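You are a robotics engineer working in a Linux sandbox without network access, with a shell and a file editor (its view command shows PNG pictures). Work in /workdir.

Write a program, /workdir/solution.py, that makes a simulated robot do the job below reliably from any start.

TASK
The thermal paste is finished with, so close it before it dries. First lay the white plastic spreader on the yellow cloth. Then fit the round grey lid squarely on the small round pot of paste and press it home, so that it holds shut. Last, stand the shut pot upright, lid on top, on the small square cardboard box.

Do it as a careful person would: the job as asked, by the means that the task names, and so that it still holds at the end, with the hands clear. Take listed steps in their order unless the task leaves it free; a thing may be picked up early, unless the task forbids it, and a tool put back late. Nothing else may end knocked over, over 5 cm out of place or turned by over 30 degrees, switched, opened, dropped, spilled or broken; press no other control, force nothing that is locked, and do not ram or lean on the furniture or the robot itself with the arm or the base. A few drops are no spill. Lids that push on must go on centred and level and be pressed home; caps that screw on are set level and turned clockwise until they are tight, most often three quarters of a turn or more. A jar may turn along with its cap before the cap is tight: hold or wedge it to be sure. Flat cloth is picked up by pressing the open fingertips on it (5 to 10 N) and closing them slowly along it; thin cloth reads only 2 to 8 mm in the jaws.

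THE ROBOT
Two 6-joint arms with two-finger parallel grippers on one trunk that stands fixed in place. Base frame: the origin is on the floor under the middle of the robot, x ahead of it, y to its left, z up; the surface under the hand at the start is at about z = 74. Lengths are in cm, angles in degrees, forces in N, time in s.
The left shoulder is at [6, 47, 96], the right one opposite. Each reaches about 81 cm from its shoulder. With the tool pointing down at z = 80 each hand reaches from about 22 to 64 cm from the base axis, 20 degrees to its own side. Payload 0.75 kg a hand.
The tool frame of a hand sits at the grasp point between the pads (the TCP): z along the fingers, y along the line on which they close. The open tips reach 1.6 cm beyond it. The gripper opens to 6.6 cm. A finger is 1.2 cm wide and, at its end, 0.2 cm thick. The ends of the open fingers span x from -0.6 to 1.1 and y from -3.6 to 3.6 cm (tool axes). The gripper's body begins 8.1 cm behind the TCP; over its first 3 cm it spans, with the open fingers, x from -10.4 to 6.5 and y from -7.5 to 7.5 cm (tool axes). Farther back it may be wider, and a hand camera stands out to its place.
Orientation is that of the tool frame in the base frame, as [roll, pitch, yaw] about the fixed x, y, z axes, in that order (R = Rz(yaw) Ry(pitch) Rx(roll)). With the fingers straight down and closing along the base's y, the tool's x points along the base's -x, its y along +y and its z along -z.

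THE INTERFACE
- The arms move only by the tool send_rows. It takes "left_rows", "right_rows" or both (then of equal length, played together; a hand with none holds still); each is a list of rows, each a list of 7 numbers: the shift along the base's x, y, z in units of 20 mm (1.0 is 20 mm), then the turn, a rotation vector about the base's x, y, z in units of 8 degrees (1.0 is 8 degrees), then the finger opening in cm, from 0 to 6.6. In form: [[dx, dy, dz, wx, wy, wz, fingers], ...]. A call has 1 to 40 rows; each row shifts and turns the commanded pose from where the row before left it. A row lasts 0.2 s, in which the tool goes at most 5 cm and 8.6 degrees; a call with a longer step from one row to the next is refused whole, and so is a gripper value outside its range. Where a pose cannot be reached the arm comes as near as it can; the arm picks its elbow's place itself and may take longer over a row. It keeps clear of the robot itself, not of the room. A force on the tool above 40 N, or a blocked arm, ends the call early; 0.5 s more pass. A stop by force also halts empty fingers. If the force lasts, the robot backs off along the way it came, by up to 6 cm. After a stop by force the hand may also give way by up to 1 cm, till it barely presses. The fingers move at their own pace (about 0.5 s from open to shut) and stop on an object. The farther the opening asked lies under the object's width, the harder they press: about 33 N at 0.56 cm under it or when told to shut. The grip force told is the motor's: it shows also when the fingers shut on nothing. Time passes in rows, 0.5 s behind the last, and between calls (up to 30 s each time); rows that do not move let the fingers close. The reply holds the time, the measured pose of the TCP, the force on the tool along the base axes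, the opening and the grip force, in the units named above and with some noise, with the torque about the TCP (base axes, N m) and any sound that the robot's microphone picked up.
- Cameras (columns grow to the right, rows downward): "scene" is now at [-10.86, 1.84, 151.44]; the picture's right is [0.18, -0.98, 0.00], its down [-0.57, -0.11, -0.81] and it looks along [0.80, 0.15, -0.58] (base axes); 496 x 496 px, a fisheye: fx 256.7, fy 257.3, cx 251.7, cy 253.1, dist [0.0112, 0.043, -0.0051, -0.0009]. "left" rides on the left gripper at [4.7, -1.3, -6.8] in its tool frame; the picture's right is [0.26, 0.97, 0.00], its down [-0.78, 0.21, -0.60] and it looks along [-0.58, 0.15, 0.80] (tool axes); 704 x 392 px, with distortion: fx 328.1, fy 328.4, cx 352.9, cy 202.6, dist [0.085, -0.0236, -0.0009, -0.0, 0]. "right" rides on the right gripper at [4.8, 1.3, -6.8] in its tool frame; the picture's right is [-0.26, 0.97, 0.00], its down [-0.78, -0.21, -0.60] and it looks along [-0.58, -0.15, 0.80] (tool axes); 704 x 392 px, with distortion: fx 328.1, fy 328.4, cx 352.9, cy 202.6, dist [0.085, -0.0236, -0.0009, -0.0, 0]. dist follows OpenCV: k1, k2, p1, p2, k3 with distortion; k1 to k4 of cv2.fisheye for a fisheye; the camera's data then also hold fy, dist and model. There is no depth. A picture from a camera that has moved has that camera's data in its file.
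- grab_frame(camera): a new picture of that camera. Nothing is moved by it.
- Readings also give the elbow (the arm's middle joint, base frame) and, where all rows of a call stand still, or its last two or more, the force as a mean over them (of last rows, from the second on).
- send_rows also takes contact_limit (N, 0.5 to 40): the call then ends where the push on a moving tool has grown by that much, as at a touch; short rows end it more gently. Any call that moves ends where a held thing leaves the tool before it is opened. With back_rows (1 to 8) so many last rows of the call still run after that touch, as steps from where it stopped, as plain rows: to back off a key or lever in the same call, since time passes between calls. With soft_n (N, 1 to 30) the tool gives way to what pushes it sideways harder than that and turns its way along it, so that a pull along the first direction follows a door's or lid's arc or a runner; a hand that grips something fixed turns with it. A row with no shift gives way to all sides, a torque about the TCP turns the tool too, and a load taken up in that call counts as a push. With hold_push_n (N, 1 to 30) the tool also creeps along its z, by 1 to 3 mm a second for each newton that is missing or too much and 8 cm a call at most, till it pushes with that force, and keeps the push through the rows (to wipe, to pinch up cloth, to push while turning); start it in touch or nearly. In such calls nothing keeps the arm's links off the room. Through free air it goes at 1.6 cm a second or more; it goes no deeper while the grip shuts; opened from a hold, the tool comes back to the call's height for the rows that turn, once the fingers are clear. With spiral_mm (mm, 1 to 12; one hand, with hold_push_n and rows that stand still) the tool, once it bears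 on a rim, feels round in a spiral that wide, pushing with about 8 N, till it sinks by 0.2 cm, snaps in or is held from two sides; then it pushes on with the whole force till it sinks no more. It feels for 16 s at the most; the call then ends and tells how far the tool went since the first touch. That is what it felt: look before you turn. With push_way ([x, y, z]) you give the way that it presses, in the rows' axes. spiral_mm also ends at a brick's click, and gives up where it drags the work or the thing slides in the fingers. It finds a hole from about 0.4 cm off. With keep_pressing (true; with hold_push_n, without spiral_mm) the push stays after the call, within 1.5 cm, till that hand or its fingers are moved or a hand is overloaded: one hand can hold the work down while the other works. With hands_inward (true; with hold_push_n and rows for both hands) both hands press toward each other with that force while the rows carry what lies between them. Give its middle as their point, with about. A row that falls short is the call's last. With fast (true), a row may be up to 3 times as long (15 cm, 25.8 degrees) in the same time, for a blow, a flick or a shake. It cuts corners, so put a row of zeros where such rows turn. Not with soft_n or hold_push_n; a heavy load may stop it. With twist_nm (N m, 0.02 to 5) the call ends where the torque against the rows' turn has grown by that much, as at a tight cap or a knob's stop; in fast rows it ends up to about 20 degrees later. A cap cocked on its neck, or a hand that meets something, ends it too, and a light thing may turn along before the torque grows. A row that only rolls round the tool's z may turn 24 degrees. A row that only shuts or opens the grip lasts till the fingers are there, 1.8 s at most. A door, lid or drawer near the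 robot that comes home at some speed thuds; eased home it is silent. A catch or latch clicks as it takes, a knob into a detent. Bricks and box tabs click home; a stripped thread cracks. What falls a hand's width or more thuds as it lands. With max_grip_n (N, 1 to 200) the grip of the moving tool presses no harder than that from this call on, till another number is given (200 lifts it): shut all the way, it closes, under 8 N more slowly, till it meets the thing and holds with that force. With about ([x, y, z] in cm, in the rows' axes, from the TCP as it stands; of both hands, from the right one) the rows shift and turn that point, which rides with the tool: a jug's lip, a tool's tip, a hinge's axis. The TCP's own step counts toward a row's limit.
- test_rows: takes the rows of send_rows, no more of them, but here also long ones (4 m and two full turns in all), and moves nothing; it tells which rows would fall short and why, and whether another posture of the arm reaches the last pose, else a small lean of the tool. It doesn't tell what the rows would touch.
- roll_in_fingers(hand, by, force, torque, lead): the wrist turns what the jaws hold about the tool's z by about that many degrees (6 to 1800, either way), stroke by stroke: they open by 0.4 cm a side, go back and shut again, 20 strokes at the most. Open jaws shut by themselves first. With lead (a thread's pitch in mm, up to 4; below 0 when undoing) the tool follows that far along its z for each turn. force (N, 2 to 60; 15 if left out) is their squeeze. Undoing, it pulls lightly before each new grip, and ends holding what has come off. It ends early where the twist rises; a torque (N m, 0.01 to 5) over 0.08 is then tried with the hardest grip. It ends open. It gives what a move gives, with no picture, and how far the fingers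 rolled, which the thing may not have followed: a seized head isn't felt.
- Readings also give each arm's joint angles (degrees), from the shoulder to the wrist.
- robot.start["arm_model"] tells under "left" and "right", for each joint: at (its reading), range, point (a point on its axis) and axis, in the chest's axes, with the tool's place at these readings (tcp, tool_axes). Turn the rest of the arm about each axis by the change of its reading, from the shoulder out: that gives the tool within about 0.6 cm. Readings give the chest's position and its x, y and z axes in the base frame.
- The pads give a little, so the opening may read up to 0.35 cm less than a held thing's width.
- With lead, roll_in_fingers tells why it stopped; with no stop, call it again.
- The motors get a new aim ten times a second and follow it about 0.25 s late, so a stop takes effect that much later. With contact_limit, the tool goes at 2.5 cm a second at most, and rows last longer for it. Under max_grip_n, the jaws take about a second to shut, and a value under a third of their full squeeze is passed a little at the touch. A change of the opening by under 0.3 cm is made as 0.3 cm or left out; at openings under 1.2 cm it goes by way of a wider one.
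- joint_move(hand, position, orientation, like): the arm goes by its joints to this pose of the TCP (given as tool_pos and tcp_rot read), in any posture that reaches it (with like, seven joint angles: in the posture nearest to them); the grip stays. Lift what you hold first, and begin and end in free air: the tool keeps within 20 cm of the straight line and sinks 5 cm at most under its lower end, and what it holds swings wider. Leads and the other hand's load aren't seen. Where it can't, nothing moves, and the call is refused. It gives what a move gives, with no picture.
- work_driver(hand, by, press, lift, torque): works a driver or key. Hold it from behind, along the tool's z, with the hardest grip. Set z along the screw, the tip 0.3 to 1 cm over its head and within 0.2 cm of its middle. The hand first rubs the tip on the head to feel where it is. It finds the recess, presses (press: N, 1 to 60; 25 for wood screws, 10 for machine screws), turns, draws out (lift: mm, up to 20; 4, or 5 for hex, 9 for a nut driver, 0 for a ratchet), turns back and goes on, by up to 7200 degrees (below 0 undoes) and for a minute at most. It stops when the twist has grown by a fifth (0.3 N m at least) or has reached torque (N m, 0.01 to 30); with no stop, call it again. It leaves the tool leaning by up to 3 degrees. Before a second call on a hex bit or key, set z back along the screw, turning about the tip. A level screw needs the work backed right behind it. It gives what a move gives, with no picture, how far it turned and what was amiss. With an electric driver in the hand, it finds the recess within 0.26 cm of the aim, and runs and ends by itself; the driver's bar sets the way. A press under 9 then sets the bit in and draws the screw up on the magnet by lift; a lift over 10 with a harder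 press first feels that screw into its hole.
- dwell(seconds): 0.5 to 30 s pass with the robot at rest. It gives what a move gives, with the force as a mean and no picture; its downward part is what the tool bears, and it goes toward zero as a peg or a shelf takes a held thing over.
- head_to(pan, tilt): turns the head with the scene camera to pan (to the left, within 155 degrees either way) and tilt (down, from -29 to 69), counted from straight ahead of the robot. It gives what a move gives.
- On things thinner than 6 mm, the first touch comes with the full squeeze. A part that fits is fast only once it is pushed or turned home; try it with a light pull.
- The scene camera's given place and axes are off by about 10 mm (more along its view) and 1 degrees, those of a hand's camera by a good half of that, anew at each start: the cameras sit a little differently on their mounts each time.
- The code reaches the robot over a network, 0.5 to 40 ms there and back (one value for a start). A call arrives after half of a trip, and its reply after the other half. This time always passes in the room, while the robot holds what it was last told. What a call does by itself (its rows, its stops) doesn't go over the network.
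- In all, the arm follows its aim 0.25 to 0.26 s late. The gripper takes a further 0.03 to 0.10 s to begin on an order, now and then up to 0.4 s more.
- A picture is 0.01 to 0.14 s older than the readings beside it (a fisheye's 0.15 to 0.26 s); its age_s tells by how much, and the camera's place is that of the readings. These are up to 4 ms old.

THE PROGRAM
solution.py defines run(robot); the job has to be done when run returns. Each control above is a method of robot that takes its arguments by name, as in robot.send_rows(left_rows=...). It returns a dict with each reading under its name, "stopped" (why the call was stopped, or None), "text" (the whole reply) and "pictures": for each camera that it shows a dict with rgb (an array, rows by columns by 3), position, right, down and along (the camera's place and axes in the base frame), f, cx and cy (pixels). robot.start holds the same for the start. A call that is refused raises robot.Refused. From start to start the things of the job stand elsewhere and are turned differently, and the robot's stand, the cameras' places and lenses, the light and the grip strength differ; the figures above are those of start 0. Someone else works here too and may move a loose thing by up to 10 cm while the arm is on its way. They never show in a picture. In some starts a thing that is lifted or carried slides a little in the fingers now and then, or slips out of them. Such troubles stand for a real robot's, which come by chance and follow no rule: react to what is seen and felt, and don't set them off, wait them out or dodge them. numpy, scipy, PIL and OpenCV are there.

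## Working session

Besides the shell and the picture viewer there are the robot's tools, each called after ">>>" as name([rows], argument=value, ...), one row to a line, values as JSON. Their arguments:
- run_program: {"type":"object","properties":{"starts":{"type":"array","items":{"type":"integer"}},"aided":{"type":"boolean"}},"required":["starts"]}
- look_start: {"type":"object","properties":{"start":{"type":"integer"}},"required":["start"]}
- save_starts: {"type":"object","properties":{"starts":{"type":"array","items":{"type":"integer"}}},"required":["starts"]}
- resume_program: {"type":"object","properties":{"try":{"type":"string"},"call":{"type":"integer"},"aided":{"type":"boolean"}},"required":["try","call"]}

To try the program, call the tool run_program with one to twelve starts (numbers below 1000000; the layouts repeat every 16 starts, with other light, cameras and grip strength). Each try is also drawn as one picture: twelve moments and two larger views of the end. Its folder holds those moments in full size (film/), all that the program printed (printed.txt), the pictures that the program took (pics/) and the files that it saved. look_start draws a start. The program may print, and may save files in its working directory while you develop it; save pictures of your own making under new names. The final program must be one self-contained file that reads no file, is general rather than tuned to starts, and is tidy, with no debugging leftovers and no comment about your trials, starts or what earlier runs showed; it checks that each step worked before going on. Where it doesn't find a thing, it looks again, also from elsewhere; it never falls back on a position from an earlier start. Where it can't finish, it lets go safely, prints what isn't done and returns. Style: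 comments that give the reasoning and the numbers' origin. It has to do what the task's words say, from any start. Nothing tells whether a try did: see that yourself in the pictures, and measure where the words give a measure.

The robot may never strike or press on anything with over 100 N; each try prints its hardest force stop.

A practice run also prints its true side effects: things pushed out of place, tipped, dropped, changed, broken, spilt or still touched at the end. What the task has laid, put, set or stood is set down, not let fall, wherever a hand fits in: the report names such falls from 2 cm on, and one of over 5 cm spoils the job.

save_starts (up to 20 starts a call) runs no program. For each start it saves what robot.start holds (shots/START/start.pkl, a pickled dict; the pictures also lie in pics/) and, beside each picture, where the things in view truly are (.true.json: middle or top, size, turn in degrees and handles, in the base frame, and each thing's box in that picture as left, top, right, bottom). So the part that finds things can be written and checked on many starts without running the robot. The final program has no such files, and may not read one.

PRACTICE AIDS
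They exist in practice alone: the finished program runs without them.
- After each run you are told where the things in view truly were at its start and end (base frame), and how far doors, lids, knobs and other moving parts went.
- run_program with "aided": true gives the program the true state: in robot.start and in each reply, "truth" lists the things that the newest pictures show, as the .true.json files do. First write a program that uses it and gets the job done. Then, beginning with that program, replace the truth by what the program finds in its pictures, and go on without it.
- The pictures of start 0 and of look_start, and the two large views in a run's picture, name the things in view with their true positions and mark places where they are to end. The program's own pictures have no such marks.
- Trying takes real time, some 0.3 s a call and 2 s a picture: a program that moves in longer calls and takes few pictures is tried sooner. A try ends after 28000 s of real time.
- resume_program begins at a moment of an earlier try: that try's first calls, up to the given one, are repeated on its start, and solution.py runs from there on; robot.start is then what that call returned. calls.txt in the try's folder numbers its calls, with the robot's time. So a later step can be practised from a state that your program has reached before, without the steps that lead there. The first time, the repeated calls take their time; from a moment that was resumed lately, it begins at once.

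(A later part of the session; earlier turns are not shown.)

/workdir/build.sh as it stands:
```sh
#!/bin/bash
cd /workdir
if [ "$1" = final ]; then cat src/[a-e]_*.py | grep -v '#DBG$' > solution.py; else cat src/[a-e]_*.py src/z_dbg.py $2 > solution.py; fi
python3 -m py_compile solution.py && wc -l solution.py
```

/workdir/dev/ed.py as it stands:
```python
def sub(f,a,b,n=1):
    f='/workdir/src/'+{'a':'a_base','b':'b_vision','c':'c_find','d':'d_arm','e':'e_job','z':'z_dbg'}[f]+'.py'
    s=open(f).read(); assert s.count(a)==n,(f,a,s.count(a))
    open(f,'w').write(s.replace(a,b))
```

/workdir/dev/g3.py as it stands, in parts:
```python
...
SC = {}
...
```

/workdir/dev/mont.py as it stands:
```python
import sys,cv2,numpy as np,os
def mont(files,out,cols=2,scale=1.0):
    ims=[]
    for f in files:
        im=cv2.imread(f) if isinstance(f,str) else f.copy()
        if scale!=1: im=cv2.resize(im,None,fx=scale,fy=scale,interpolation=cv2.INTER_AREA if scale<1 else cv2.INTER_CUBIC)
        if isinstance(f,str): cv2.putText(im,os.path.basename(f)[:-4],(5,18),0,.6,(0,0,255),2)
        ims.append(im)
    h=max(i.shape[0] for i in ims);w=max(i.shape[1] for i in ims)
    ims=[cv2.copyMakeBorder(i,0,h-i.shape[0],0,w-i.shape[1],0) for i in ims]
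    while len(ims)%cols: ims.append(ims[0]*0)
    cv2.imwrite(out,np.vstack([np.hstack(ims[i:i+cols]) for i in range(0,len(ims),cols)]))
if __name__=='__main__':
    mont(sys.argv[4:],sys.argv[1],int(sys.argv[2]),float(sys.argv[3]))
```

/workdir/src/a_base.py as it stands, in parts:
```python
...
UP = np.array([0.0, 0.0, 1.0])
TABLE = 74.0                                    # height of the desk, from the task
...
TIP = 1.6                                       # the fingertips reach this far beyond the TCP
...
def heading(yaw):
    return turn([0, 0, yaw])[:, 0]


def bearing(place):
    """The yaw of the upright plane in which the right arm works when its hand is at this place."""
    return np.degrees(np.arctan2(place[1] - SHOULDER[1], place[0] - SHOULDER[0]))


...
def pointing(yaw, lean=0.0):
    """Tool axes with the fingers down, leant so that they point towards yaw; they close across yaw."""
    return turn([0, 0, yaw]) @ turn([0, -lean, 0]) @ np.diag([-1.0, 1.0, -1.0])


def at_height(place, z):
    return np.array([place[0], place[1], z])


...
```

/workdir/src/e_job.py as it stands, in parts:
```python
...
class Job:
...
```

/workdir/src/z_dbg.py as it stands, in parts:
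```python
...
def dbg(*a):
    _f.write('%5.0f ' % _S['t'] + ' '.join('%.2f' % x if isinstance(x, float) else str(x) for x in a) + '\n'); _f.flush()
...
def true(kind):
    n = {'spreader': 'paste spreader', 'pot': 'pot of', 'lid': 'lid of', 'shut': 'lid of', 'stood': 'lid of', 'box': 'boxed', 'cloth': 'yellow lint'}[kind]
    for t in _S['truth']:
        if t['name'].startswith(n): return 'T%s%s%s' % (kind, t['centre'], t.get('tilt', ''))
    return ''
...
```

>>> run_program(starts=[0,14,4,7,30,15], aided=true)

```text
start 0: the program ran to its end; ended at 243 s after 276 calls; force stops 0; side effects: none; picture: runs/033_start0/film.png
truly, at the start (base frame, cm): paste spreader middle [24.3, -14.5, 74.2], turned 116.0 degrees; yellow lint-free cloth middle [30.5, -1.3, 74.1], its own corners [[22.3, -9.6, 74.1], [37.7, -9.5, 74.1], [38.2, 6.0, 74.1], [22.8, 5.9, 74.1]], 100% lying open; pot of thermal paste middle [33.4, -22.6, 74.9], turned 155.0 degrees; boxed cooler middle [52.4, -38.4, 78.5], turned 178.0 degrees; lid of the paste pot middle [36.0, -34.0, 74.3], turned 0.0 degrees; yellow-tagged hard disk middle [48.8, 2.5, 75.3], turned 90.0 degrees; network card middle [47.2, -54.9, 75.1], turned 0.0 degrees; white-tagged hard disk middle [48.8, 14.5, 75.3], turned 90.0 degrees; bottle of cleaning alcohol trigger middle [60.9, 23.0, 92.0], turned to -0.0 degrees (shut 0.0, open 20.0); usb stick middle [56.0, -18.0, 74.4], turned 0.0 degrees; dusting brush middle [61.0, -56.7, 74.6], turned 90.0 degrees
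truly, at the end (base frame, cm): paste spreader middle [33.4, 0.8, 74.4], turned 55.0 degrees; yellow lint-free cloth middle [30.6, -1.2, 74.1], its own corners [[22.5, -9.5, 74.1], [37.9, -9.2, 74.1], [38.2, 6.2, 74.1], [22.8, 6.0, 74.1]], 100% lying open; pot of thermal paste middle [52.8, -38.7, 83.9], turned 124.0 degrees; boxed cooler middle [52.4, -38.4, 78.5], turned 178.0 degrees; lid of the paste pot middle [52.8, -38.7, 84.8], turned -16.0 degrees; network card middle [47.2, -54.9, 75.1], turned 0.0 degrees; dusting brush middle [61.0, -56.7, 74.6], turned 90.0 degrees; usb stick middle [56.0, -18.0, 74.4], turned 0.0 degrees; monitor power button middle [82.2, -43.0, 85.4], slid to -0.0 (shut 0.0, open 0.2); green antistatic mat top [56.0, -58.0, 74.2], turned 0.0 degrees; case screw middle [44.0, 46.9, 74.8], turned 0.0 degrees; test monitor middle [83.8, -24.5, 93.2], turned 0.0 degrees; case screw middle [44.0, 49.2, 74.8], turned 51.0 degrees; case screw middle [46.0, 47.1, 74.8], turned 17.0 degrees; screw dish middle [46.0, 48.0, 74.9], turned 0.0 degrees; case screw middle [46.0, 49.0, 74.8], turned 68.0 degrees
truly, parts that move: bottle of cleaning alcohol trigger turns from 0 (shut) to 20 (open) degrees: -0 at the start, -0 to -0 on the way, -0 at the end; monitor power button slides from 0 (shut) to 2 (open) mm: -0 at the start, -0 to -0 on the way, -0 at the end
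scenario pot_23_-22
Done.

start 14: the program ran to its end; ended at 114 s after 225 calls; force stops 0; side effects: none; picture: runs/033_start14/film.png
truly, at the start (base frame, cm): paste spreader middle [26.8, -11.5, 74.2], turned -75.0 degrees; yellow lint-free cloth middle [30.5, 3.7, 74.1], its own corners [[22.3, -4.6, 74.1], [37.7, -4.5, 74.1], [38.2, 11.0, 74.1], [22.8, 10.9, 74.1]], 100% lying open; pot of thermal paste middle [25.9, -20.6, 74.9], turned 122.0 degrees; boxed cooler middle [56.4, -28.3, 78.5], turned 148.0 degrees; lid of the paste pot middle [36.0, -29.0, 74.3], turned 0.0 degrees; yellow-tagged hard disk middle [48.8, 7.5, 75.3], turned 90.0 degrees; usb stick middle [56.0, -13.0, 74.4], turned 0.0 degrees; white-tagged hard disk middle [48.8, 19.5, 75.3], turned 90.0 degrees; network card middle [47.2, -49.9, 75.1], turned 0.0 degrees; bottle of cleaning alcohol trigger middle [60.9, 28.0, 92.0], turned to -0.0 degrees (shut 0.0, open 20.0); dusting brush middle [61.0, -51.7, 74.6], turned 90.0 degrees; bottle of cleaning alcohol middle [64.0, 28.0, 85.2], turned 0.0 degrees; eight gigabyte memory module middle [45.0, -65.0, 74.4], turned 0.0 degrees
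truly, at the end (base frame, cm): paste spreader middle [29.4, 6.8, 74.4], turned -110.0 degrees; yellow lint-free cloth middle [30.5, 3.7, 74.1], its own corners [[22.3, -4.6, 74.1], [37.7, -4.5, 74.1], [38.2, 11.0, 74.1], [22.8, 10.9, 74.1]], 100% lying open; pot of thermal paste middle [25.9, -20.6, 74.9], turned 122.0 degrees; boxed cooler middle [56.4, -28.3, 78.5], turned 148.0 degrees; yellow-tagged hard disk middle [48.8, 7.5, 75.3], turned 90.0 degrees; white-tagged hard disk middle [48.8, 19.5, 75.3], turned 90.0 degrees; usb stick middle [56.0, -13.0, 74.4], turned 0.0 degrees; lid of the paste pot middle [36.0, -29.0, 74.3], turned 0.0 degrees; bottle of cleaning alcohol trigger middle [60.9, 28.0, 92.0], turned to -0.0 degrees (shut 0.0, open 20.0); case screw middle [44.0, 51.9, 74.8], turned 0.0 degrees; case screw middle [44.0, 54.2, 74.8], turned 51.0 degrees; case screw middle [46.0, 52.1, 74.8], turned 17.0 degrees; screw dish middle [46.0, 53.0, 74.9], turned 0.0 degrees; case screw middle [46.0, 54.0, 74.8], turned 68.0 degrees; case screw middle [48.0, 51.9, 74.8], turned 34.0 degrees; case screw middle [48.0, 54.2, 74.8], turned 85.0 degrees
truly, parts that move: bottle of cleaning alcohol trigger turns from 0 (shut) to 20 (open) degrees: -0 at the start, -0 to -0 on the way, -0 at the end
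scenario sp_19_-12_140
Done.

start 4: the program ran to its end; ended at 178 s after 157 calls; force stops 0; side effects: none; picture: runs/033_start4/film.png
truly, at the start (base frame, cm): paste spreader middle [28.0, -18.4, 74.2], turned -137.0 degrees; yellow lint-free cloth middle [30.5, 3.7, 74.1], its own corners [[22.3, -4.6, 74.1], [37.7, -4.5, 74.1], [38.2, 11.0, 74.1], [22.8, 10.9, 74.1]], 100% lying open; pot of thermal paste middle [35.9, -20.5, 74.9], turned 50.0 degrees; boxed cooler middle [50.0, -28.6, 78.5], turned -29.0 degrees; lid of the paste pot middle [36.0, -29.0, 74.3], turned 0.0 degrees; network card middle [47.2, -49.9, 75.1], turned 0.0 degrees; yellow-tagged hard disk middle [48.8, 7.5, 75.3], turned 90.0 degrees; usb stick middle [56.0, -13.0, 74.4], turned 0.0 degrees; white-tagged hard disk middle [48.8, 19.5, 75.3], turned 90.0 degrees; dusting brush middle [61.0, -51.7, 74.6], turned 90.0 degrees; bottle of cleaning alcohol trigger middle [60.9, 28.0, 92.0], turned to -0.0 degrees (shut 0.0, open 20.0)
truly, at the end (base frame, cm): paste spreader middle [29.4, 3.8, 74.4], turned -117.0 degrees; yellow lint-free cloth middle [29.8, 3.7, 74.1], its own corners [[21.7, -4.6, 74.1], [37.1, -4.3, 74.1], [37.4, 11.1, 74.1], [22.1, 10.9, 74.1]], 100% lying open; pot of thermal paste middle [50.4, -28.2, 83.9], turned 30.0 degrees; boxed cooler middle [50.0, -28.6, 78.5], turned -29.0 degrees; lid of the paste pot middle [50.4, -28.2, 84.8], turned -11.0 degrees; usb stick middle [56.0, -13.0, 74.4], turned 0.0 degrees; network card middle [47.2, -49.9, 75.1], turned 0.0 degrees; dusting brush middle [61.0, -51.7, 74.6], turned 90.0 degrees; monitor power button middle [82.2, -38.0, 85.4], slid to -0.0 (shut 0.0, open 0.2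); test monitor middle [83.8, -19.5, 93.2], turned 0.0 degrees; bottle of cleaning alcohol trigger middle [60.9, 28.0, 92.0], turned to -0.0 degrees (shut 0.0, open 20.0); case screw middle [44.0, 51.9, 74.8], turned 0.0 degrees; case screw middle [44.0, 54.2, 74.8], turned 51.0 degrees; case screw middle [46.0, 52.1, 74.8], turned 17.0 degrees; screw dish middle [46.0, 53.0, 74.9], turned 0.0 degrees; case screw middle [46.0, 54.0, 74.8], turned 68.0 degrees
truly, parts that move: bottle of cleaning alcohol trigger turns from 0 (shut) to 20 (open) degrees: -0 at the start, -0 to -0 on the way, -0 at the end; monitor power button slides from 0 (shut) to 2 (open) mm: -0 at the start, -0 to -0 on the way, -0 at the end
scenario pot_21_-20
Trying again, since the pot is not where it was.
Done.

start 7: the program ran to its end; ended at 83 s after 65 calls; force stops 0; side effects: none; picture: runs/033_start7/film.png
truly, at the start (base frame, cm): paste spreader middle [31.7, -11.0, 74.2], turned -26.0 degrees; yellow lint-free cloth middle [30.5, 3.7, 74.1], its own corners [[22.3, -4.6, 74.1], [37.7, -4.5, 74.1], [38.2, 11.0, 74.1], [22.8, 10.9, 74.1]], 100% lying open; pot of thermal paste middle [33.2, -21.4, 74.9], turned -148.0 degrees; boxed cooler middle [53.9, -29.0, 78.5], turned 172.0 degrees; lid of the paste pot middle [36.0, -29.0, 74.3], turned 0.0 degrees; usb stick middle [56.0, -13.0, 74.4], turned 0.0 degrees; network card middle [47.2, -49.9, 75.1], turned 0.0 degrees; yellow-tagged hard disk middle [48.8, 7.5, 75.3], turned 90.0 degrees; white-tagged hard disk middle [48.8, 19.5, 75.3], turned 90.0 degrees; dusting brush middle [61.0, -51.7, 74.6], turned 90.0 degrees; bottle of cleaning alcohol trigger middle [60.9, 28.0, 92.0], turned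 to -0.0 degrees (shut 0.0, open 20.0); test monitor middle [83.8, -19.5, 93.2], turned 0.0 degrees
truly, at the end (base frame, cm): paste spreader middle [29.1, 5.5, 74.4], turned 69.0 degrees; yellow lint-free cloth middle [30.3, 3.9, 74.1], its own corners [[22.0, -4.2, 74.1], [37.4, -4.3, 74.1], [38.1, 11.1, 74.2], [22.8, 11.2, 74.1]], 100% lying open; pot of thermal paste middle [33.2, -21.4, 74.9], turned -148.0 degrees; boxed cooler middle [53.9, -29.0, 78.5], turned 172.0 degrees; yellow-tagged hard disk middle [48.8, 7.5, 75.3], turned 90.0 degrees; white-tagged hard disk middle [48.8, 19.5, 75.3], turned 90.0 degrees; usb stick middle [56.0, -13.0, 74.4], turned 0.0 degrees; lid of the paste pot middle [36.0, -29.0, 74.3], turned 0.0 degrees; bottle of cleaning alcohol trigger middle [60.9, 28.0, 92.0], turned to -0.0 degrees (shut 0.0, open 20.0); case screw middle [44.0, 51.9, 74.8], turned 0.0 degrees; case screw middle [44.0, 54.2, 74.8], turned 51.0 degrees; case screw middle [46.0, 52.1, 74.8], turned 17.0 degrees; screw dish middle [46.0, 53.0, 74.9], turned 0.0 degrees; case screw middle [46.0, 54.0, 74.8], turned 68.0 degrees; bottle of cleaning alcohol middle [64.0, 28.0, 85.2], turned 0.0 degrees
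truly, parts that move: bottle of cleaning alcohol trigger turns from 0 (shut) to 20 (open) degrees: -0 at the start, -0 to -0 on the way, -0 at the end
scenario sp_19_-12_-140
Trying again, since the arm fell short.
Done.

start 30: the program ran to its end; ended at 111 s after 195 calls; force stops 0; side effects: none; picture: runs/033_start30/film.png
truly, at the start (base frame, cm): paste spreader middle [26.8, -11.5, 74.2], turned -75.0 degrees; yellow lint-free cloth middle [30.5, 3.7, 74.1], its own corners [[22.3, -4.6, 74.1], [37.7, -4.5, 74.1], [38.2, 11.0, 74.1], [22.8, 10.9, 74.1]], 100% lying open; pot of thermal paste middle [25.9, -20.6, 74.9], turned 122.0 degrees; boxed cooler middle [56.4, -28.3, 78.5], turned 148.0 degrees; yellow-tagged hard disk middle [48.8, 7.5, 75.3], turned 90.0 degrees; lid of the paste pot middle [36.0, -29.0, 74.3], turned 0.0 degrees; white-tagged hard disk middle [48.8, 19.5, 75.3], turned 90.0 degrees; usb stick middle [56.0, -13.0, 74.4], turned 0.0 degrees; network card middle [47.2, -49.9, 75.1], turned 0.0 degrees; bottle of cleaning alcohol middle [64.0, 28.0, 85.2], turned 0.0 degrees; dock erase button middle [73.8, 12.0, 80.1], slid to -0.0 (shut 0.0, open 0.2)
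truly, at the end (base frame, cm): paste spreader middle [29.4, 4.4, 74.4], turned -111.0 degrees; yellow lint-free cloth middle [30.4, 3.8, 74.1], its own corners [[22.2, -4.4, 74.1], [37.6, -4.4, 74.1], [38.1, 11.1, 74.1], [22.7, 11.0, 74.1]], 100% lying open; pot of thermal paste middle [25.9, -20.6, 74.9], turned 122.0 degrees; boxed cooler middle [56.4, -28.3, 78.5], turned 148.0 degrees; yellow-tagged hard disk middle [48.8, 7.5, 75.3], turned 90.0 degrees; white-tagged hard disk middle [48.8, 19.5, 75.3], turned 90.0 degrees; usb stick middle [56.0, -13.0, 74.4], turned 0.0 degrees; lid of the paste pot middle [36.0, -29.0, 74.3], turned 0.0 degrees; bottle of cleaning alcohol trigger middle [60.9, 28.0, 92.0], turned to -0.0 degrees (shut 0.0, open 20.0); screw dish middle [46.0, 53.0, 74.9], turned 0.0 degrees; case screw middle [48.0, 51.9, 74.8], turned 34.0 degrees; bottle of cleaning alcohol middle [64.0, 28.0, 85.2], turned 0.0 degrees; dock erase button middle [73.8, 12.0, 80.1], slid to -0.0 (shut 0.0, open 0.2)
truly, parts that move: dock erase button slides from 0 (shut) to 2 (open) mm: -0 at the start, -0 to -0 on the way, -0 at the end; bottle of cleaning alcohol trigger turns from 0 (shut) to 20 (open) degrees: -0 at the start, -0 to -0 on the way, -0 at the end; monitor power button slides from 0 (shut) to 2 (open) mm: -0 at the start, -0 to -0 on the way, -0 at the end
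scenario sp_19_-12_178
Done.

start 15: the program ran to its end; ended at 138 s after 238 calls; force stops 0; side effects: none; picture: runs/033_start15/film.png
truly, at the start (base frame, cm): paste spreader middle [29.7, -20.0, 74.2], turned -179.0 degrees; yellow lint-free cloth middle [30.5, 3.7, 74.1], its own corners [[22.3, -4.6, 74.1], [37.7, -4.5, 74.1], [38.2, 11.0, 74.1], [22.8, 10.9, 74.1]], 100% lying open; pot of thermal paste middle [27.2, -12.6, 74.9], turned -148.0 degrees; boxed cooler middle [62.9, -27.7, 78.5], turned 90.0 degrees; yellow-tagged hard disk middle [48.8, 7.5, 75.3], turned 90.0 degrees; white-tagged hard disk middle [48.8, 19.5, 75.3], turned 90.0 degrees; lid of the paste pot middle [36.0, -29.0, 74.3], turned 0.0 degrees; bottle of cleaning alcohol trigger middle [60.9, 28.0, 92.0], turned to -0.0 degrees (shut 0.0, open 20.0); network card middle [47.2, -49.9, 75.1], turned 0.0 degrees; usb stick middle [56.0, -13.0, 74.4], turned 0.0 degrees; dusting brush middle [61.0, -51.7, 74.6], turned 90.0 degrees; bottle of cleaning alcohol middle [64.0, 28.0, 85.2], turned 0.0 degrees; eight gigabyte memory module middle [45.0, -65.0, 74.4], turned 0.0 degrees; dock erase button middle [73.8, 12.0, 80.1], slid to -0.0 (shut 0.0, open 0.2); monitor power button middle [82.2, -38.0, 85.4], slid to -0.0 (shut 0.0, open 0.2)
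truly, at the end (base frame, cm): paste spreader middle [25.8, -12.0, 76.1], turned -67.0 degrees; yellow lint-free cloth middle [30.5, 3.7, 74.1], its own corners [[22.3, -4.6, 74.1], [37.7, -4.5, 74.1], [38.2, 11.0, 74.1], [22.8, 10.9, 74.1]], 100% lying open; pot of thermal paste middle [27.2, -12.6, 74.9], turned -148.0 degrees; boxed cooler middle [62.9, -27.7, 78.5], turned 90.0 degrees; usb stick middle [56.0, -13.0, 74.4], turned 0.0 degrees; yellow-tagged hard disk middle [48.8, 7.5, 75.3], turned 90.0 degrees; bottle of cleaning alcohol trigger middle [60.9, 28.0, 92.0], turned to -0.0 degrees (shut 0.0, open 20.0); case screw middle [44.0, 51.9, 74.8], turned 0.0 degrees; case screw middle [44.0, 54.2, 74.8], turned 51.0 degrees; case screw middle [46.0, 52.1, 74.8], turned 17.0 degrees; screw dish middle [46.0, 53.0, 74.9], turned 0.0 degrees; case screw middle [46.0, 54.0, 74.8], turned 68.0 degrees; case screw middle [48.0, 51.9, 74.8], turned 34.0 degrees; network card middle [47.2, -49.9, 75.1], turned 0.0 degrees; case screw middle [48.0, 54.2, 74.8], turned 85.0 degrees; white-tagged hard disk middle [48.8, 19.5, 75.3], turned 90.0 degrees
truly, parts that move: bottle of cleaning alcohol trigger turns from 0 (shut) to 20 (open) degrees: -0 at the start, -0 to -0 on the way, -0 at the end; dock erase button slides from 0 (shut) to 2 (open) mm: -0 at the start, -0 to -0 on the way, -0 at the end; monitor power button slides from 0 (shut) to 2 (open) mm: -0 at the start, -0 to -0 on the way, -0 at the end
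scenario sp_19_-12_110
Trying again, since the spreader is not where it was.
Trying again, since the spreader is not where it was.
Trying again, since the spreader is not where it was.
Trying again, since the spreader is not where it was.
Trying again, since the spreader is not where it was.
Not done: the spreader is not on the cloth; the pot is not shut; the pot is not on the box.
```

```bash
cd /workdir && for s in 14 7 30; do echo "## $s"; sed -n '/CORNERED/,$p' runs/033_start$s/dbg.txt | grep -v "pic \|inch\|feel\|around\|below" | cut -c1-165 | head -16; done; echo '## 15'; sed -n '/gripped/,$p' runs/033_start15/dbg.txt | grep -v "inch\|feel\|around\|below" | cut -c1-165 | head -30; echo '## 4';  grep "CORNERED\|TROUBLE\|MOVED\|check failed" runs/033_start4/dbg.txt; echo '## 0'; sed -n '/CORNERED/,$p' runs/033_start0/dbg.txt | grep "CORNERED\|TROUBLE\|MOVED\|choose\|gripped\|==" | cut -c1-150| head
```

```text
## 14
   73 CORNERED [ 23.5  -12.    76.16] Tspreader[24.0, -12.8, 74.2]0
   74 == take_spreader
   78   saw spreader [ 23.49 -11.87  74.78] yaw 319 slant 0.0 s 0.95 tilt [0. 0. 0.] Tspreader[24.0, -12.8, 74.2]0
   78 choose [ 24.09 -12.4   76.08] [ 36.06 -13.65 134.59] ((180, 30, 0.8),) room 1.50
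   83   saw spreader [ 24.24 -12.13  75.09] yaw 319 slant 0.0 s 0.96 tilt [0. 0. 0.] Tspreader[24.0, -12.8, 74.2]0
   84   saw spreader [ 24.36 -12.62  75.44] yaw 319 slant 0.0 s 0.84 tilt [0. 0. 0.] Tspreader[24.0, -12.8, 74.2]0
   97  gripped spreader 0.67 [ 24.9  -13.41  76.29] Tspreader[23.7, -13.1, 74.3]0
   98 == lay_spreader
   98 choose [29.5   4.75 75.8 ] [ 17.15 -26.62  64.  ] () room 0.50
  114   saw spreader [30.03  7.71 74.93] yaw 246 slant 0.0 s 0.95 tilt [0. 0. 0.] Tspreader[29.4, 6.8, 74.4]1
## 7
## 30
   74 CORNERED [ 21.   -12.    76.08] Tspreader[22.7, -12.2, 74.2]0
   75 == take_spreader
   76   saw spreader [ 21.96 -11.45  74.95] yaw -2 slant 0.0 s 1.00 tilt [0. 0. 0.] Tspreader[22.7, -12.2, 74.2]0
   76 choose [ 21.36 -11.43  76.25] [ 30.94  -0.51 175.45] ((180, 20, -0.6),) room 1.50
   79   saw spreader [ 22.28 -11.32  74.99] yaw -2 slant 0.0 s 0.89 tilt [0. 0. 0.] Tspreader[22.7, -12.2, 74.2]0
   81   saw spreader [ 22.42 -11.74  75.16] yaw -2 slant 0.0 s 1.00 tilt [0. 0. 0.] Tspreader[22.7, -12.2, 74.2]0
   94  gripped spreader 0.68 [ 22.18 -11.74  76.29] Tspreader[22.8, -12.1, 74.3]0
   95 == lay_spreader
   95 choose [29.5   4.25 75.8 ] [ 11.4  -17.77  64.67] () room 1.50
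  111   saw spreader [29.68  5.33 74.47] yaw 246 slant 0.0 s 1.00 tilt [0. 0. 0.] Tspreader[29.4, 4.4, 74.4]0
## 15
   63  gripped spreader 0.68 [ 31.03 -20.79  75.78] Tspreader[29.7, -20.0, 74.3]0
   64 == lay_spreader
   70 SLID paste spreader [1.62 0.72 1.2 ] [ 0.98 -0.05  1.75] [26.4, -12.7, 77.4] 2 w 0.68
   79 CORNERED [ 26.   -12.    75.77] Tspreader[25.8, -12.0, 76.1]0
   80 == take_spreader
   83   pic 9
   83   saw spreader [ 25.64 -12.28  76.27] yaw 289 slant 0.0 s 0.79 tilt [0. 0. 0.] Tspreader[25.8, -12.0, 76.1]0
   83 choose [ 25.9  -13.04  77.57] [ 28.42 -20.31 106.05] ((180, 30, 0.8),) room 1.50
   87   pic 10
   87   check failed spreader Tspreader[25.8, -12.0, 76.1]0
   87 TROUBLE the spreader is not where it was
   94 == take_spreader
   96   pic 11
   96   saw spreader [ 25.72 -12.23  76.23] yaw 289 slant 0.0 s 0.82 tilt [0. 0. 0.] Tspreader[25.8, -12.0, 76.1]0
   96 choose [ 25.98 -12.99  77.53] [ 28.44 -20.3  106.12] ((180, 30, 0.8),) room 1.50
  102   pic 12
  102   check failed spreader Tspreader[25.8, -12.0, 76.1]0
  102 TROUBLE the spreader is not where it was
  108 == take_spreader
  111   pic 13
  111   saw spreader [ 25.75 -12.25  76.09] yaw 289 slant 0.0 s 0.79 tilt [0. 0. 0.] Tspreader[25.8, -12.0, 76.1]0
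  111 choose [ 26.01 -13.01  77.39] [ 28.41 -20.32 106.01] ((180, 30, 0.8),) room 1.50
  116   pic 14
  116   check failed spreader Tspreader[25.8, -12.0, 76.1]0
  116 TROUBLE the spreader is not where it was
  122 == take_spreader
  125   pic 15
  125   saw spreader [ 25.7  -12.26  76.27] yaw 289 slant 0.0 s 0.81 tilt [0. 0. 0.] Tspreader[25.8, -12.0, 76.1]0
  125 choose [ 25.96 -13.02  77.57] [ 28.42 -20.31 106.06] ((180, 30, 0.8),) room 1.50
  132   pic 16
## 4
   77 MOVED pot of thermal paste [35.9, -20.5, 74.9] [37.9, -14.0, 74.9] 0 tcp [ 36.36 -19.89  80.25]
   77   check failed pot Tpot[37.9, -14.0, 74.9]0
   77 TROUBLE the pot is not where it was
## 0
  104 CORNERED Tpot[23.4, -22.1, 74.9]0
  105 == tend_pot
  110 choose [ 23.77 -21.88  76.08] [ 22.83  -1.02 173.44] (15,) room 1.50
  122  gripped pot 3.66 [ 23.24 -22.38  75.89] Tpot[23.4, -22.5, 74.9]0
  145 == tend_pot
  155 choose [ 36.16 -33.97  75.77] [  3.06 -14.79  23.23] (15,) room 1.50
  168  gripped lid 4.17 [ 35.68 -33.45  75.8 ] Tlid[35.9, -33.9, 74.4]0
  170 == seat_lid
  184 == tend_pot
  185 choose [ 33.52 -22.89  78.  ] [ 0.    0.   41.22] () room 1.50
```

```bash
cd /workdir && cat > /tmp/edit3.py <<'EOF'
import sys, re; sys.path.insert(0, 'dev')
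from ed import sub
sub('e', '''        """The pose that lays the spreader so many cm short of the cloth's middle."""
        middle = self.known["cloth"].top
        return at_height(middle - short * heading(bearing(middle)), TABLE + 0.2 + TIP), pointing(bearing(middle), lean)
''', '''        """The pose that lays the spreader's middle so many cm short of the cloth's."""
        middle = self.known["cloth"].top
        axes = pointing(bearing(middle), lean)
        place = middle - short * heading(bearing(middle)) - axes @ (self.held.top if self.held else TIP * UP)
        return at_height(place, TABLE + 0.2 + TIP), axes
''')
sub('e', 'for short in (0, 1, 2, 3)], 1.0)', 'for short in (0, 1, -1, 2, -2, 3)], 1.0)')
EOF
python3 /tmp/edit3.py && cat >> dev/g3.py <<'EOF'
_choose = Job.choose
def choose(self, poses, opening, spare=()):
    n = SC['name'].split('_')
    if n[-1].startswith('f') and (SC.get('done') or n[0] == 'no') and not SC.get('fetched') and len(poses[0]) == 3 and isinstance(poses[0][2], tuple):
        k = int(n[-1][1]); back = [p for p in poses if p[2][1] == 35]
        if back: poses = back[4 * k:4 * k + 4]
    return _choose(self, poses, opening, spare)
Job.choose = choose
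_fetch = Job.fetch_out
def fetch_out(self, sight):
    SC['fetched'] = 1; _fetch(self, sight); dbg('FETCHED', true('spreader'), true('pot'))
Job.fetch_out = fetch_out
_lay2 = Job.lay_spreader
def lay_spreader(self):
    _lay2(self)
    if SC['name'].startswith('no') and self.laid: self.stood = True
Job.lay_spreader = lay_spreader
EOF
./build.sh dev dev/g3.py && rm -f dev/scen/*; touch dev/scen/01-no_f2 dev/scen/02-no_f1 dev/scen/03-no_f2 dev/scen/04-no_f0; ls dev/scen
```

```text
1544 solution.py
01-no_f2
02-no_f1
03-no_f2
04-no_f0
```

>>> run_program(starts=[0,16,32,48], aided=true)

```text
start 0: the program ran to its end; ended at 124 s after 80 calls; force stops 0; side effects: none; picture: runs/034_start0/film.png
truly, at the start (base frame, cm): paste spreader middle [24.3, -14.5, 74.2], turned 116.0 degrees; yellow lint-free cloth middle [30.5, -1.3, 74.1], its own corners [[22.3, -9.6, 74.1], [37.7, -9.5, 74.1], [38.2, 6.0, 74.1], [22.8, 5.9, 74.1]], 100% lying open; pot of thermal paste middle [33.4, -22.6, 74.9], turned 155.0 degrees; boxed cooler middle [52.4, -38.4, 78.5], turned 178.0 degrees; lid of the paste pot middle [36.0, -34.0, 74.3], turned 0.0 degrees; yellow-tagged hard disk middle [48.8, 2.5, 75.3], turned 90.0 degrees; network card middle [47.2, -54.9, 75.1], turned 0.0 degrees; white-tagged hard disk middle [48.8, 14.5, 75.3], turned 90.0 degrees; bottle of cleaning alcohol trigger middle [60.9, 23.0, 92.0], turned to -0.0 degrees (shut 0.0, open 20.0); usb stick middle [56.0, -18.0, 74.4], turned 0.0 degrees; dusting brush middle [61.0, -56.7, 74.6], turned 90.0 degrees
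truly, at the end (base frame, cm): paste spreader middle [24.3, -14.5, 74.2], turned 116.0 degrees; yellow lint-free cloth middle [30.5, -1.3, 74.1], its own corners [[22.3, -9.6, 74.1], [37.7, -9.5, 74.1], [38.2, 6.0, 74.1], [22.8, 5.9, 74.1]], 100% lying open; pot of thermal paste middle [33.4, -22.6, 74.9], turned 155.0 degrees; boxed cooler middle [52.4, -38.4, 78.5], turned 178.0 degrees; lid of the paste pot middle [36.0, -34.0, 74.3], turned 0.0 degrees; yellow-tagged hard disk middle [48.8, 2.5, 75.3], turned 90.0 degrees; usb stick middle [56.0, -18.0, 74.4], turned 0.0 degrees; white-tagged hard disk middle [48.8, 14.5, 75.3], turned 90.0 degrees; case screw middle [44.0, 46.9, 74.8], turned 0.0 degrees; case screw middle [44.0, 49.2, 74.8], turned 51.0 degrees; case screw middle [46.0, 47.1, 74.8], turned 17.0 degrees; screw dish middle [46.0, 48.0, 74.9], turned 0.0 degrees; case screw middle [46.0, 49.0, 74.8], turned 68.0 degrees; case screw middle [48.0, 46.9, 74.8], turned 34.0 degrees; case screw middle [48.0, 49.2, 74.8], turned 85.0 degrees; bottle of cleaning alcohol trigger middle [60.9, 23.0, 92.0], turned to -0.0 degrees (shut 0.0, open 20.0)
truly, parts that move: bottle of cleaning alcohol trigger turns from 0 (shut) to 20 (open) degrees: -0 at the start, -0 to -0 on the way, -0 at the end
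scenario no_f2
Trying again, since the spreader is not where it was.
Trying again, since the spreader is not where it was.
Trying again, since the spreader is not where it was.
Trying again, since the spreader is not where it was.
Trying again, since the spreader is not where it was.
Trying again, since the spreader is not where it was.
Not done: the spreader is not on the cloth; the pot is not shut; the pot is not on the box.

start 16: the program ran to its end; ended at 129 s after 102 calls; force stops 0; side effects: none; picture: runs/034_start16/film.png
truly, at the start (base frame, cm): paste spreader middle [24.3, -14.5, 74.2], turned 116.0 degrees; yellow lint-free cloth middle [30.5, -1.3, 74.1], its own corners [[22.3, -9.6, 74.1], [37.7, -9.5, 74.1], [38.2, 6.0, 74.1], [22.8, 5.9, 74.1]], 100% lying open; pot of thermal paste middle [33.4, -22.6, 74.9], turned 155.0 degrees; boxed cooler middle [52.4, -38.4, 78.5], turned 178.0 degrees; lid of the paste pot middle [36.0, -34.0, 74.3], turned 0.0 degrees; network card middle [47.2, -54.9, 75.1], turned 0.0 degrees; yellow-tagged hard disk middle [48.8, 2.5, 75.3], turned 90.0 degrees; white-tagged hard disk middle [48.8, 14.5, 75.3], turned 90.0 degrees; usb stick middle [56.0, -18.0, 74.4], turned 0.0 degrees; dusting brush middle [61.0, -56.7, 74.6], turned 90.0 degrees; bottle of cleaning alcohol trigger middle [60.9, 23.0, 92.0], turned to -0.0 degrees (shut 0.0, open 20.0); eight gigabyte memory module middle [45.0, -70.0, 74.4], turned 0.0 degrees; green antistatic mat top [56.0, -58.0, 74.2], turned 0.0 degrees; bottle of cleaning alcohol middle [64.0, 23.0, 85.2], turned 0.0 degrees; test monitor middle [83.8, -24.5, 93.2], turned 0.0 degrees; dock erase button middle [73.8, 7.0, 80.1], slid to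 -0.0 (shut 0.0, open 0.2)
truly, at the end (base frame, cm): paste spreader middle [32.3, -3.5, 74.4], turned -121.0 degrees; yellow lint-free cloth middle [30.9, -1.8, 74.1], its own corners [[22.7, -9.9, 74.1], [38.1, -9.9, 74.1], [38.7, 5.6, 74.1], [23.3, 5.5, 74.1]], 100% lying open; pot of thermal paste middle [33.4, -22.6, 74.9], turned 155.0 degrees; boxed cooler middle [52.4, -38.4, 78.5], turned 178.0 degrees; yellow-tagged hard disk middle [48.8, 2.5, 75.3], turned 90.0 degrees; white-tagged hard disk middle [48.8, 14.5, 75.3], turned 90.0 degrees; lid of the paste pot middle [36.0, -34.0, 74.3], turned 0.0 degrees; case screw middle [44.0, 46.9, 74.8], turned 0.0 degrees; case screw middle [46.0, 47.1, 74.8], turned 17.0 degrees; screw dish middle [46.0, 48.0, 74.9], turned 0.0 degrees; case screw middle [46.0, 49.0, 74.8], turned 68.0 degrees; case screw middle [48.0, 46.9, 74.8], turned 34.0 degrees; case screw middle [48.0, 49.2, 74.8], turned 85.0 degrees; bottle of cleaning alcohol trigger middle [60.9, 23.0, 92.0], turned to -0.0 degrees (shut 0.0, open 20.0); bottle of cleaning alcohol middle [64.0, 23.0, 85.2], turned 0.0 degrees; dock erase button middle [73.8, 7.0, 80.1], slid to -0.0 (shut 0.0, open 0.2)
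truly, parts that move: bottle of cleaning alcohol trigger turns from 0 (shut) to 20 (open) degrees: -0 at the start, -0 to -0 on the way, -0 at the end; dock erase button slides from 0 (shut) to 2 (open) mm: -0 at the start, -0 to -0 on the way, -0 at the end; monitor power button slides from 0 (shut) to 2 (open) mm: -0 at the start, -0 to -0 on the way, -0 at the end
scenario no_f2
Trying again, since the spreader is not where it was.
Done.

start 32: the program ran to its end; ended at 115 s after 98 calls; force stops 0; side effects: none; picture: runs/034_start32/film.png
truly, at the start (base frame, cm): paste spreader middle [24.3, -14.5, 74.2], turned 116.0 degrees; yellow lint-free cloth middle [30.5, -1.3, 74.1], its own corners [[22.3, -9.6, 74.1], [37.7, -9.5, 74.1], [38.2, 6.0, 74.1], [22.8, 5.9, 74.1]], 100% lying open; pot of thermal paste middle [33.4, -22.6, 74.9], turned 155.0 degrees; boxed cooler middle [52.4, -38.4, 78.5], turned 178.0 degrees; yellow-tagged hard disk middle [48.8, 2.5, 75.3], turned 90.0 degrees; white-tagged hard disk middle [48.8, 14.5, 75.3], turned 90.0 degrees; lid of the paste pot middle [36.0, -34.0, 74.3], turned 0.0 degrees; usb stick middle [56.0, -18.0, 74.4], turned 0.0 degrees; network card middle [47.2, -54.9, 75.1], turned 0.0 degrees; bottle of cleaning alcohol middle [64.0, 23.0, 85.2], turned 0.0 degrees; dusting brush middle [61.0, -56.7, 74.6], turned 90.0 degrees; dock erase button middle [73.8, 7.0, 80.1], slid to -0.0 (shut 0.0, open 0.2); test monitor middle [83.8, -24.5, 93.2], turned 0.0 degrees; dock test button middle [73.8, 13.0, 80.1], slid to -0.0 (shut 0.0, open 0.2)
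truly, at the end (base frame, cm): paste spreader middle [31.9, -1.2, 74.4], turned 59.0 degrees; yellow lint-free cloth middle [30.9, -1.4, 74.1], its own corners [[22.7, -9.6, 74.1], [38.1, -9.5, 74.1], [38.6, 5.9, 74.1], [23.2, 5.8, 74.1]], 100% lying open; pot of thermal paste middle [39.8, -20.9, 74.9], turned 153.0 degrees; boxed cooler middle [52.4, -38.4, 78.5], turned 178.0 degrees; yellow-tagged hard disk middle [48.8, 2.5, 75.3], turned 90.0 degrees; white-tagged hard disk middle [48.8, 14.5, 75.3], turned 90.0 degrees; usb stick middle [56.0, -18.0, 74.4], turned 0.0 degrees; lid of the paste pot middle [36.0, -34.0, 74.3], turned 0.0 degrees; case screw middle [44.0, 46.9, 74.8], turned 0.0 degrees; case screw middle [46.0, 47.1, 74.8], turned 17.0 degrees; screw dish middle [46.0, 48.0, 74.9], turned 0.0 degrees; case screw middle [46.0, 49.0, 74.8], turned 68.0 degrees; case screw middle [48.0, 46.9, 74.8], turned 34.0 degrees; case screw middle [48.0, 49.2, 74.8], turned 85.0 degrees; bottle of cleaning alcohol trigger middle [60.9, 23.0, 92.0], turned to -0.0 degrees (shut 0.0, open 20.0); bottle of cleaning alcohol middle [64.0, 23.0, 85.2], turned 0.0 degrees
truly, parts that move: dock erase button slides from 0 (shut) to 2 (open) mm: -0 at the start, -0 to -0 on the way, -0 at the end; dock test button slides from 0 (shut) to 2 (open) mm: -0 at the start, -0 to -0 on the way, -0 at the end; bottle of cleaning alcohol trigger turns from 0 (shut) to 20 (open) degrees: -0 at the start, -0 to -0 on the way, -0 at the end; monitor power button slides from 0 (shut) to 2 (open) mm: -0 at the start, -0 to -0 on the way, -0 at the end
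scenario no_f0
Done.

start 48: the program ran to its end; ended at 130 s after 101 calls; force stops 0; side effects: none; picture: runs/034_start48/film.png
truly, at the start (base frame, cm): paste spreader middle [24.3, -14.5, 74.2], turned 116.0 degrees; yellow lint-free cloth middle [30.5, -1.3, 74.1], its own corners [[22.3, -9.6, 74.1], [37.7, -9.5, 74.1], [38.2, 6.0, 74.1], [22.8, 5.9, 74.1]], 100% lying open; pot of thermal paste middle [33.4, -22.6, 74.9], turned 155.0 degrees; boxed cooler middle [52.4, -38.4, 78.5], turned 178.0 degrees; lid of the paste pot middle [36.0, -34.0, 74.3], turned 0.0 degrees; yellow-tagged hard disk middle [48.8, 2.5, 75.3], turned 90.0 degrees; usb stick middle [56.0, -18.0, 74.4], turned 0.0 degrees; network card middle [47.2, -54.9, 75.1], turned 0.0 degrees; white-tagged hard disk middle [48.8, 14.5, 75.3], turned 90.0 degrees; bottle of cleaning alcohol trigger middle [60.9, 23.0, 92.0], turned to -0.0 degrees (shut 0.0, open 20.0); dusting brush middle [61.0, -56.7, 74.6], turned 90.0 degrees
truly, at the end (base frame, cm): paste spreader middle [32.9, -0.6, 74.4], turned 58.0 degrees; yellow lint-free cloth middle [30.7, -1.2, 74.1], its own corners [[22.6, -9.5, 74.1], [38.1, -9.2, 74.1], [38.4, 6.3, 74.1], [23.0, 6.0, 74.1]], 100% lying open; pot of thermal paste middle [33.4, -22.6, 74.9], turned 155.0 degrees; boxed cooler middle [52.4, -38.4, 78.5], turned 178.0 degrees; yellow-tagged hard disk middle [48.8, 2.5, 75.3], turned 90.0 degrees; white-tagged hard disk middle [48.8, 14.5, 75.3], turned 90.0 degrees; lid of the paste pot middle [36.0, -34.0, 74.3], turned 0.0 degrees; case screw middle [44.0, 46.9, 74.8], turned 0.0 degrees; case screw middle [44.0, 49.2, 74.8], turned 51.0 degrees; screw dish middle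 [46.0, 48.0, 74.9], turned 0.0 degrees; bottle of cleaning alcohol trigger middle [60.9, 23.0, 92.0], turned to -0.0 degrees (shut 0.0, open 20.0); bottle of cleaning alcohol middle [64.0, 23.0, 85.2], turned 0.0 degrees; dock erase button middle [73.8, 7.0, 80.1], slid to -0.0 (shut 0.0, open 0.2); dock test button middle [73.8, 13.0, 80.1], slid to -0.0 (shut 0.0, open 0.2); disk dock middle [76.0, 10.0, 77.1], turned 0.0 degrees
truly, parts that move: bottle of cleaning alcohol trigger turns from 0 (shut) to 20 (open) degrees: -0 at the start, -0 to -0 on the way, -0 at the end; monitor power button slides from 0 (shut) to 2 (open) mm: -0 at the start, -0 to -0 on the way, -0 at the end; dock erase button slides from 0 (shut) to 2 (open) mm: -0 at the start, -0 to -0 on the way, -0 at the end; dock test button slides from 0 (shut) to 2 (open) mm: -0 at the start, -0 to -0 on the way, -0 at the end
scenario no_f1
Trying again, since the spreader is not where it was.
Done.
```

```bash
cd /workdir && for s in 0 16 48; do echo "## $s"; sed -n '/== take_spreader/,$p' runs/034_start$s/dbg.txt | grep -v "inch\|feel\|around\|below" | cut -c1-165 | head -$([ $s = 0 ] && echo 12 || echo 30); done; cat dev/lib.py | head -40
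```

```text
## 0
   26 == take_spreader
   31   pic 3
   31   saw spreader [ 24.86 -14.26  74.16] yaw 119 slant 0.0 s 0.93 tilt [0. 0. 0.] Tspreader[24.3, -14.5, 74.2]0
   31 choose [ 25.15 -14.78  75.46] [ 48.03  -8.9  152.35] ((np.float64(40.0), 35, -0.6),) room 1.50
   37   pic 4
   37   check failed spreader Tspreader[24.3, -14.5, 74.2]0
   37 TROUBLE the spreader is not where it was
   43 == take_spreader
   47   pic 5
   47   saw spreader [ 24.84 -14.2   74.05] yaw 119 slant 0.0 s 0.84 tilt [0. 0. 0.] Tspreader[24.3, -14.5, 74.2]0
   47 choose [ 25.13 -14.72  75.35] [ 48.16  -8.74 152.75] ((np.float64(40.0), 35, -0.6),) room 1.50
   53   pic 6
## 16
   27 == take_spreader
   32   pic 3
   32   saw spreader [ 24.77 -14.11  74.16] yaw 119 slant 0.0 s 0.84 tilt [0. 0. 0.] Tspreader[24.3, -14.5, 74.2]0
   32 choose [ 25.06 -14.63  75.46] [ 48.11  -8.8  152.59] ((np.float64(39.999999999999986), 35, -0.6),) room 1.50
   38   pic 4
   38   saw spreader [ 23.34 -14.71  73.76] yaw 117 slant 0.0 s 0.67 tilt [0. 0. 0.] Tspreader[24.3, -14.5, 74.2]0
   38   check failed spreader Tspreader[24.3, -14.5, 74.2]0
   38 TROUBLE the spreader is not where it was
   42 == take_spreader
   46   pic 5
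   46   saw spreader [ 24.7  -14.08  74.1 ] yaw 119 slant 0.0 s 0.91 tilt [0. 0. 0.] Tspreader[24.3, -14.5, 74.2]0
   46 choose [ 24.99 -14.61  75.4 ] [ 48.16  -8.74 152.74] ((np.float64(39.999999999999986), 35, -0.6),) room 1.50
   52   pic 6
   52   saw spreader [ 23.33 -14.7   73.76] yaw 117 slant 0.0 s 0.66 tilt [0. 0. 0.] Tspreader[24.3, -14.5, 74.2]0
   54   pic 7
   54   saw spreader [ 23.6  -14.73  74.17] yaw 118 slant 0.0 s 0.65 tilt [0. 0. 0.] Tspreader[24.3, -14.5, 74.2]0
   65  gripped spreader 0.69 [ 23.89 -15.48  75.59] Tspreader[23.5, -14.9, 74.3]2
   88 FETCHED Tspreader[27.3, -15.1, 74.2]0 Tpot[33.4, -22.6, 74.9]0
   88 == take_spreader
   93   pic 8
   93   saw spreader [ 27.63 -14.7   74.57] yaw 158 slant 0.0 s 0.70 tilt [0. 0. 0.] Tspreader[27.3, -15.1, 74.2]0
   93 choose [ 28.19 -14.92  75.87] [ -1.89  -9.88 -21.62] ((180, 10, -0.6),) room 1.50
   98   pic 9
   98   saw spreader [ 27.72 -14.78  74.6 ] yaw 157 slant 0.0 s 0.96 tilt [0. 0. 0.] Tspreader[27.3, -15.1, 74.2]0
   99   pic 10
   99   saw spreader [ 27.53 -14.72  74.88] yaw 156 slant 0.0 s 0.92 tilt [0. 0. 0.] Tspreader[27.3, -15.1, 74.2]0
  113  gripped spreader 0.67 [ 28.23 -14.78  75.8 ] Tspreader[27.4, -14.8, 74.3]0
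  114 == lay_spreader
  114 choose [32.59 -1.16 75.8 ] [ 5.23 -9.07 59.72] () room 1.50
  119   pic 11
## 48
   28 == take_spreader
   32   pic 3
   32   saw spreader [ 24.77 -14.17  74.12] yaw 119 slant 0.0 s 0.89 tilt [0. 0. 0.] Tspreader[24.3, -14.5, 74.2]0
   32 choose [ 25.06 -14.69  75.42] [ 42.14 -15.73 133.66] ((np.float64(20.000000000000014), 35, -0.6),) room 1.50
   38   pic 4
   38   saw spreader [ 23.85 -15.39  74.24] yaw 115 slant 0.0 s 0.62 tilt [0. 0. 0.] Tspreader[24.3, -14.5, 74.2]0
   38   check failed spreader Tspreader[24.3, -14.5, 74.2]0
   38 TROUBLE the spreader is not where it was
   44 == take_spreader
   47   pic 5
   47   saw spreader [ 24.66 -14.1   74.02] yaw 120 slant 0.0 s 0.82 tilt [0. 0. 0.] Tspreader[24.3, -14.5, 74.2]0
   47 choose [ 24.96 -14.62  75.32] [ 42.33 -15.54 134.25] ((np.float64(20.0), 35, -0.6),) room 1.50
   53   pic 6
   53   saw spreader [ 23.75 -15.25  74.17] yaw 115 slant 0.0 s 0.62 tilt [0. 0. 0.] Tspreader[24.3, -14.5, 74.2]0
   55   pic 7
   55   saw spreader [ 23.7  -15.07  74.33] yaw 118 slant 0.0 s 0.89 tilt [0. 0. 0.] Tspreader[24.3, -14.5, 74.2]0
   67  gripped spreader 0.69 [ 23.7  -15.85  75.59] Tspreader[23.3, -14.9, 74.3]1
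   89 FETCHED Tspreader[27.2, -15.2, 74.2]0 Tpot[33.4, -22.6, 74.9]0
   89 == take_spreader
   94   pic 8
   94   saw spreader [ 27.61 -14.87  74.41] yaw 141 slant 0.0 s 0.76 tilt [0. 0. 0.] Tspreader[27.2, -15.2, 74.2]0
   94 choose [ 28.08 -15.25  75.71] [ 12.3   -4.35 140.55] ((0, 10, -0.6),) room 1.50
   99   pic 9
   99   saw spreader [ 26.78 -15.16  73.85] yaw 139 slant 0.0 s 0.93 tilt [0. 0. 0.] Tspreader[27.2, -15.2, 74.2]0
  100   pic 10
  100   saw spreader [ 26.87 -15.17  74.23] yaw 140 slant 0.0 s 0.65 tilt [0. 0. 0.] Tspreader[27.2, -15.2, 74.2]0
  110  gripped spreader 0.69 [ 27.27 -15.57  75.69] Tspreader[27.1, -15.4, 74.3]0
  112 == lay_spreader
  112 choose [31.73 -1.48 75.8 ] [ 5.28 -9.05 60.36] () room 1.50
  117   pic 11
import pickle,sys,numpy as np,cv2,glob
sys.path.insert(0,'/workdir/dev')
from mont import mont
src=''.join(open(f).read() for f in sorted(glob.glob('/workdir/src/[a-e]_*.py')))
exec(src)
np.set_printoptions(precision=2,suppress=True,linewidth=200)
def dbg(*a): pass
def views(run):
    out=[]
    for d in pickle.load(open(f'/workdir/runs/{run}/views.pkl','rb')):
        v=View.__new__(View); v.__dict__.update(d); v.rgb=d['rgb'].astype(np.float32); v.rgb=np.minimum(v.rgb*float(255/max(np.percentile(v.rgb,99.7),180)),255); v.tone=cv2.GaussianBlur(np.sqrt(v.rgb/255),(0,0),0.8); out.append(v)
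    return out
def crop(v,at,half=(130,100),scale=2,outlines=(),gamma=0.7,label=''):
    im=cv2.resize((255*(v.rgb[...,::-1]/255)**gamma).astype(np.uint8),None,fx=scale,fy=scale,interpolation=cv2.INTER_CUBIC)
    for o,c in outlines:
        for p in v.project(o[:,:3]): cv2.circle(im,tuple(((p+.5)*scale-.5).round().astype(int)),1,c,-1)
    im=cv2.copyMakeBorder(im,600,600,600,600,0)
    x,y=(np.array(at)*scale+600).astype(int)
    im=im[y-half[1]*scale:y+half[1]*scale,x-half[0]*scale:x+half[0]*scale].copy()
    cv2.putText(im,str(label),(5,18),0,.6,(0,0,255),2)
    return im
```

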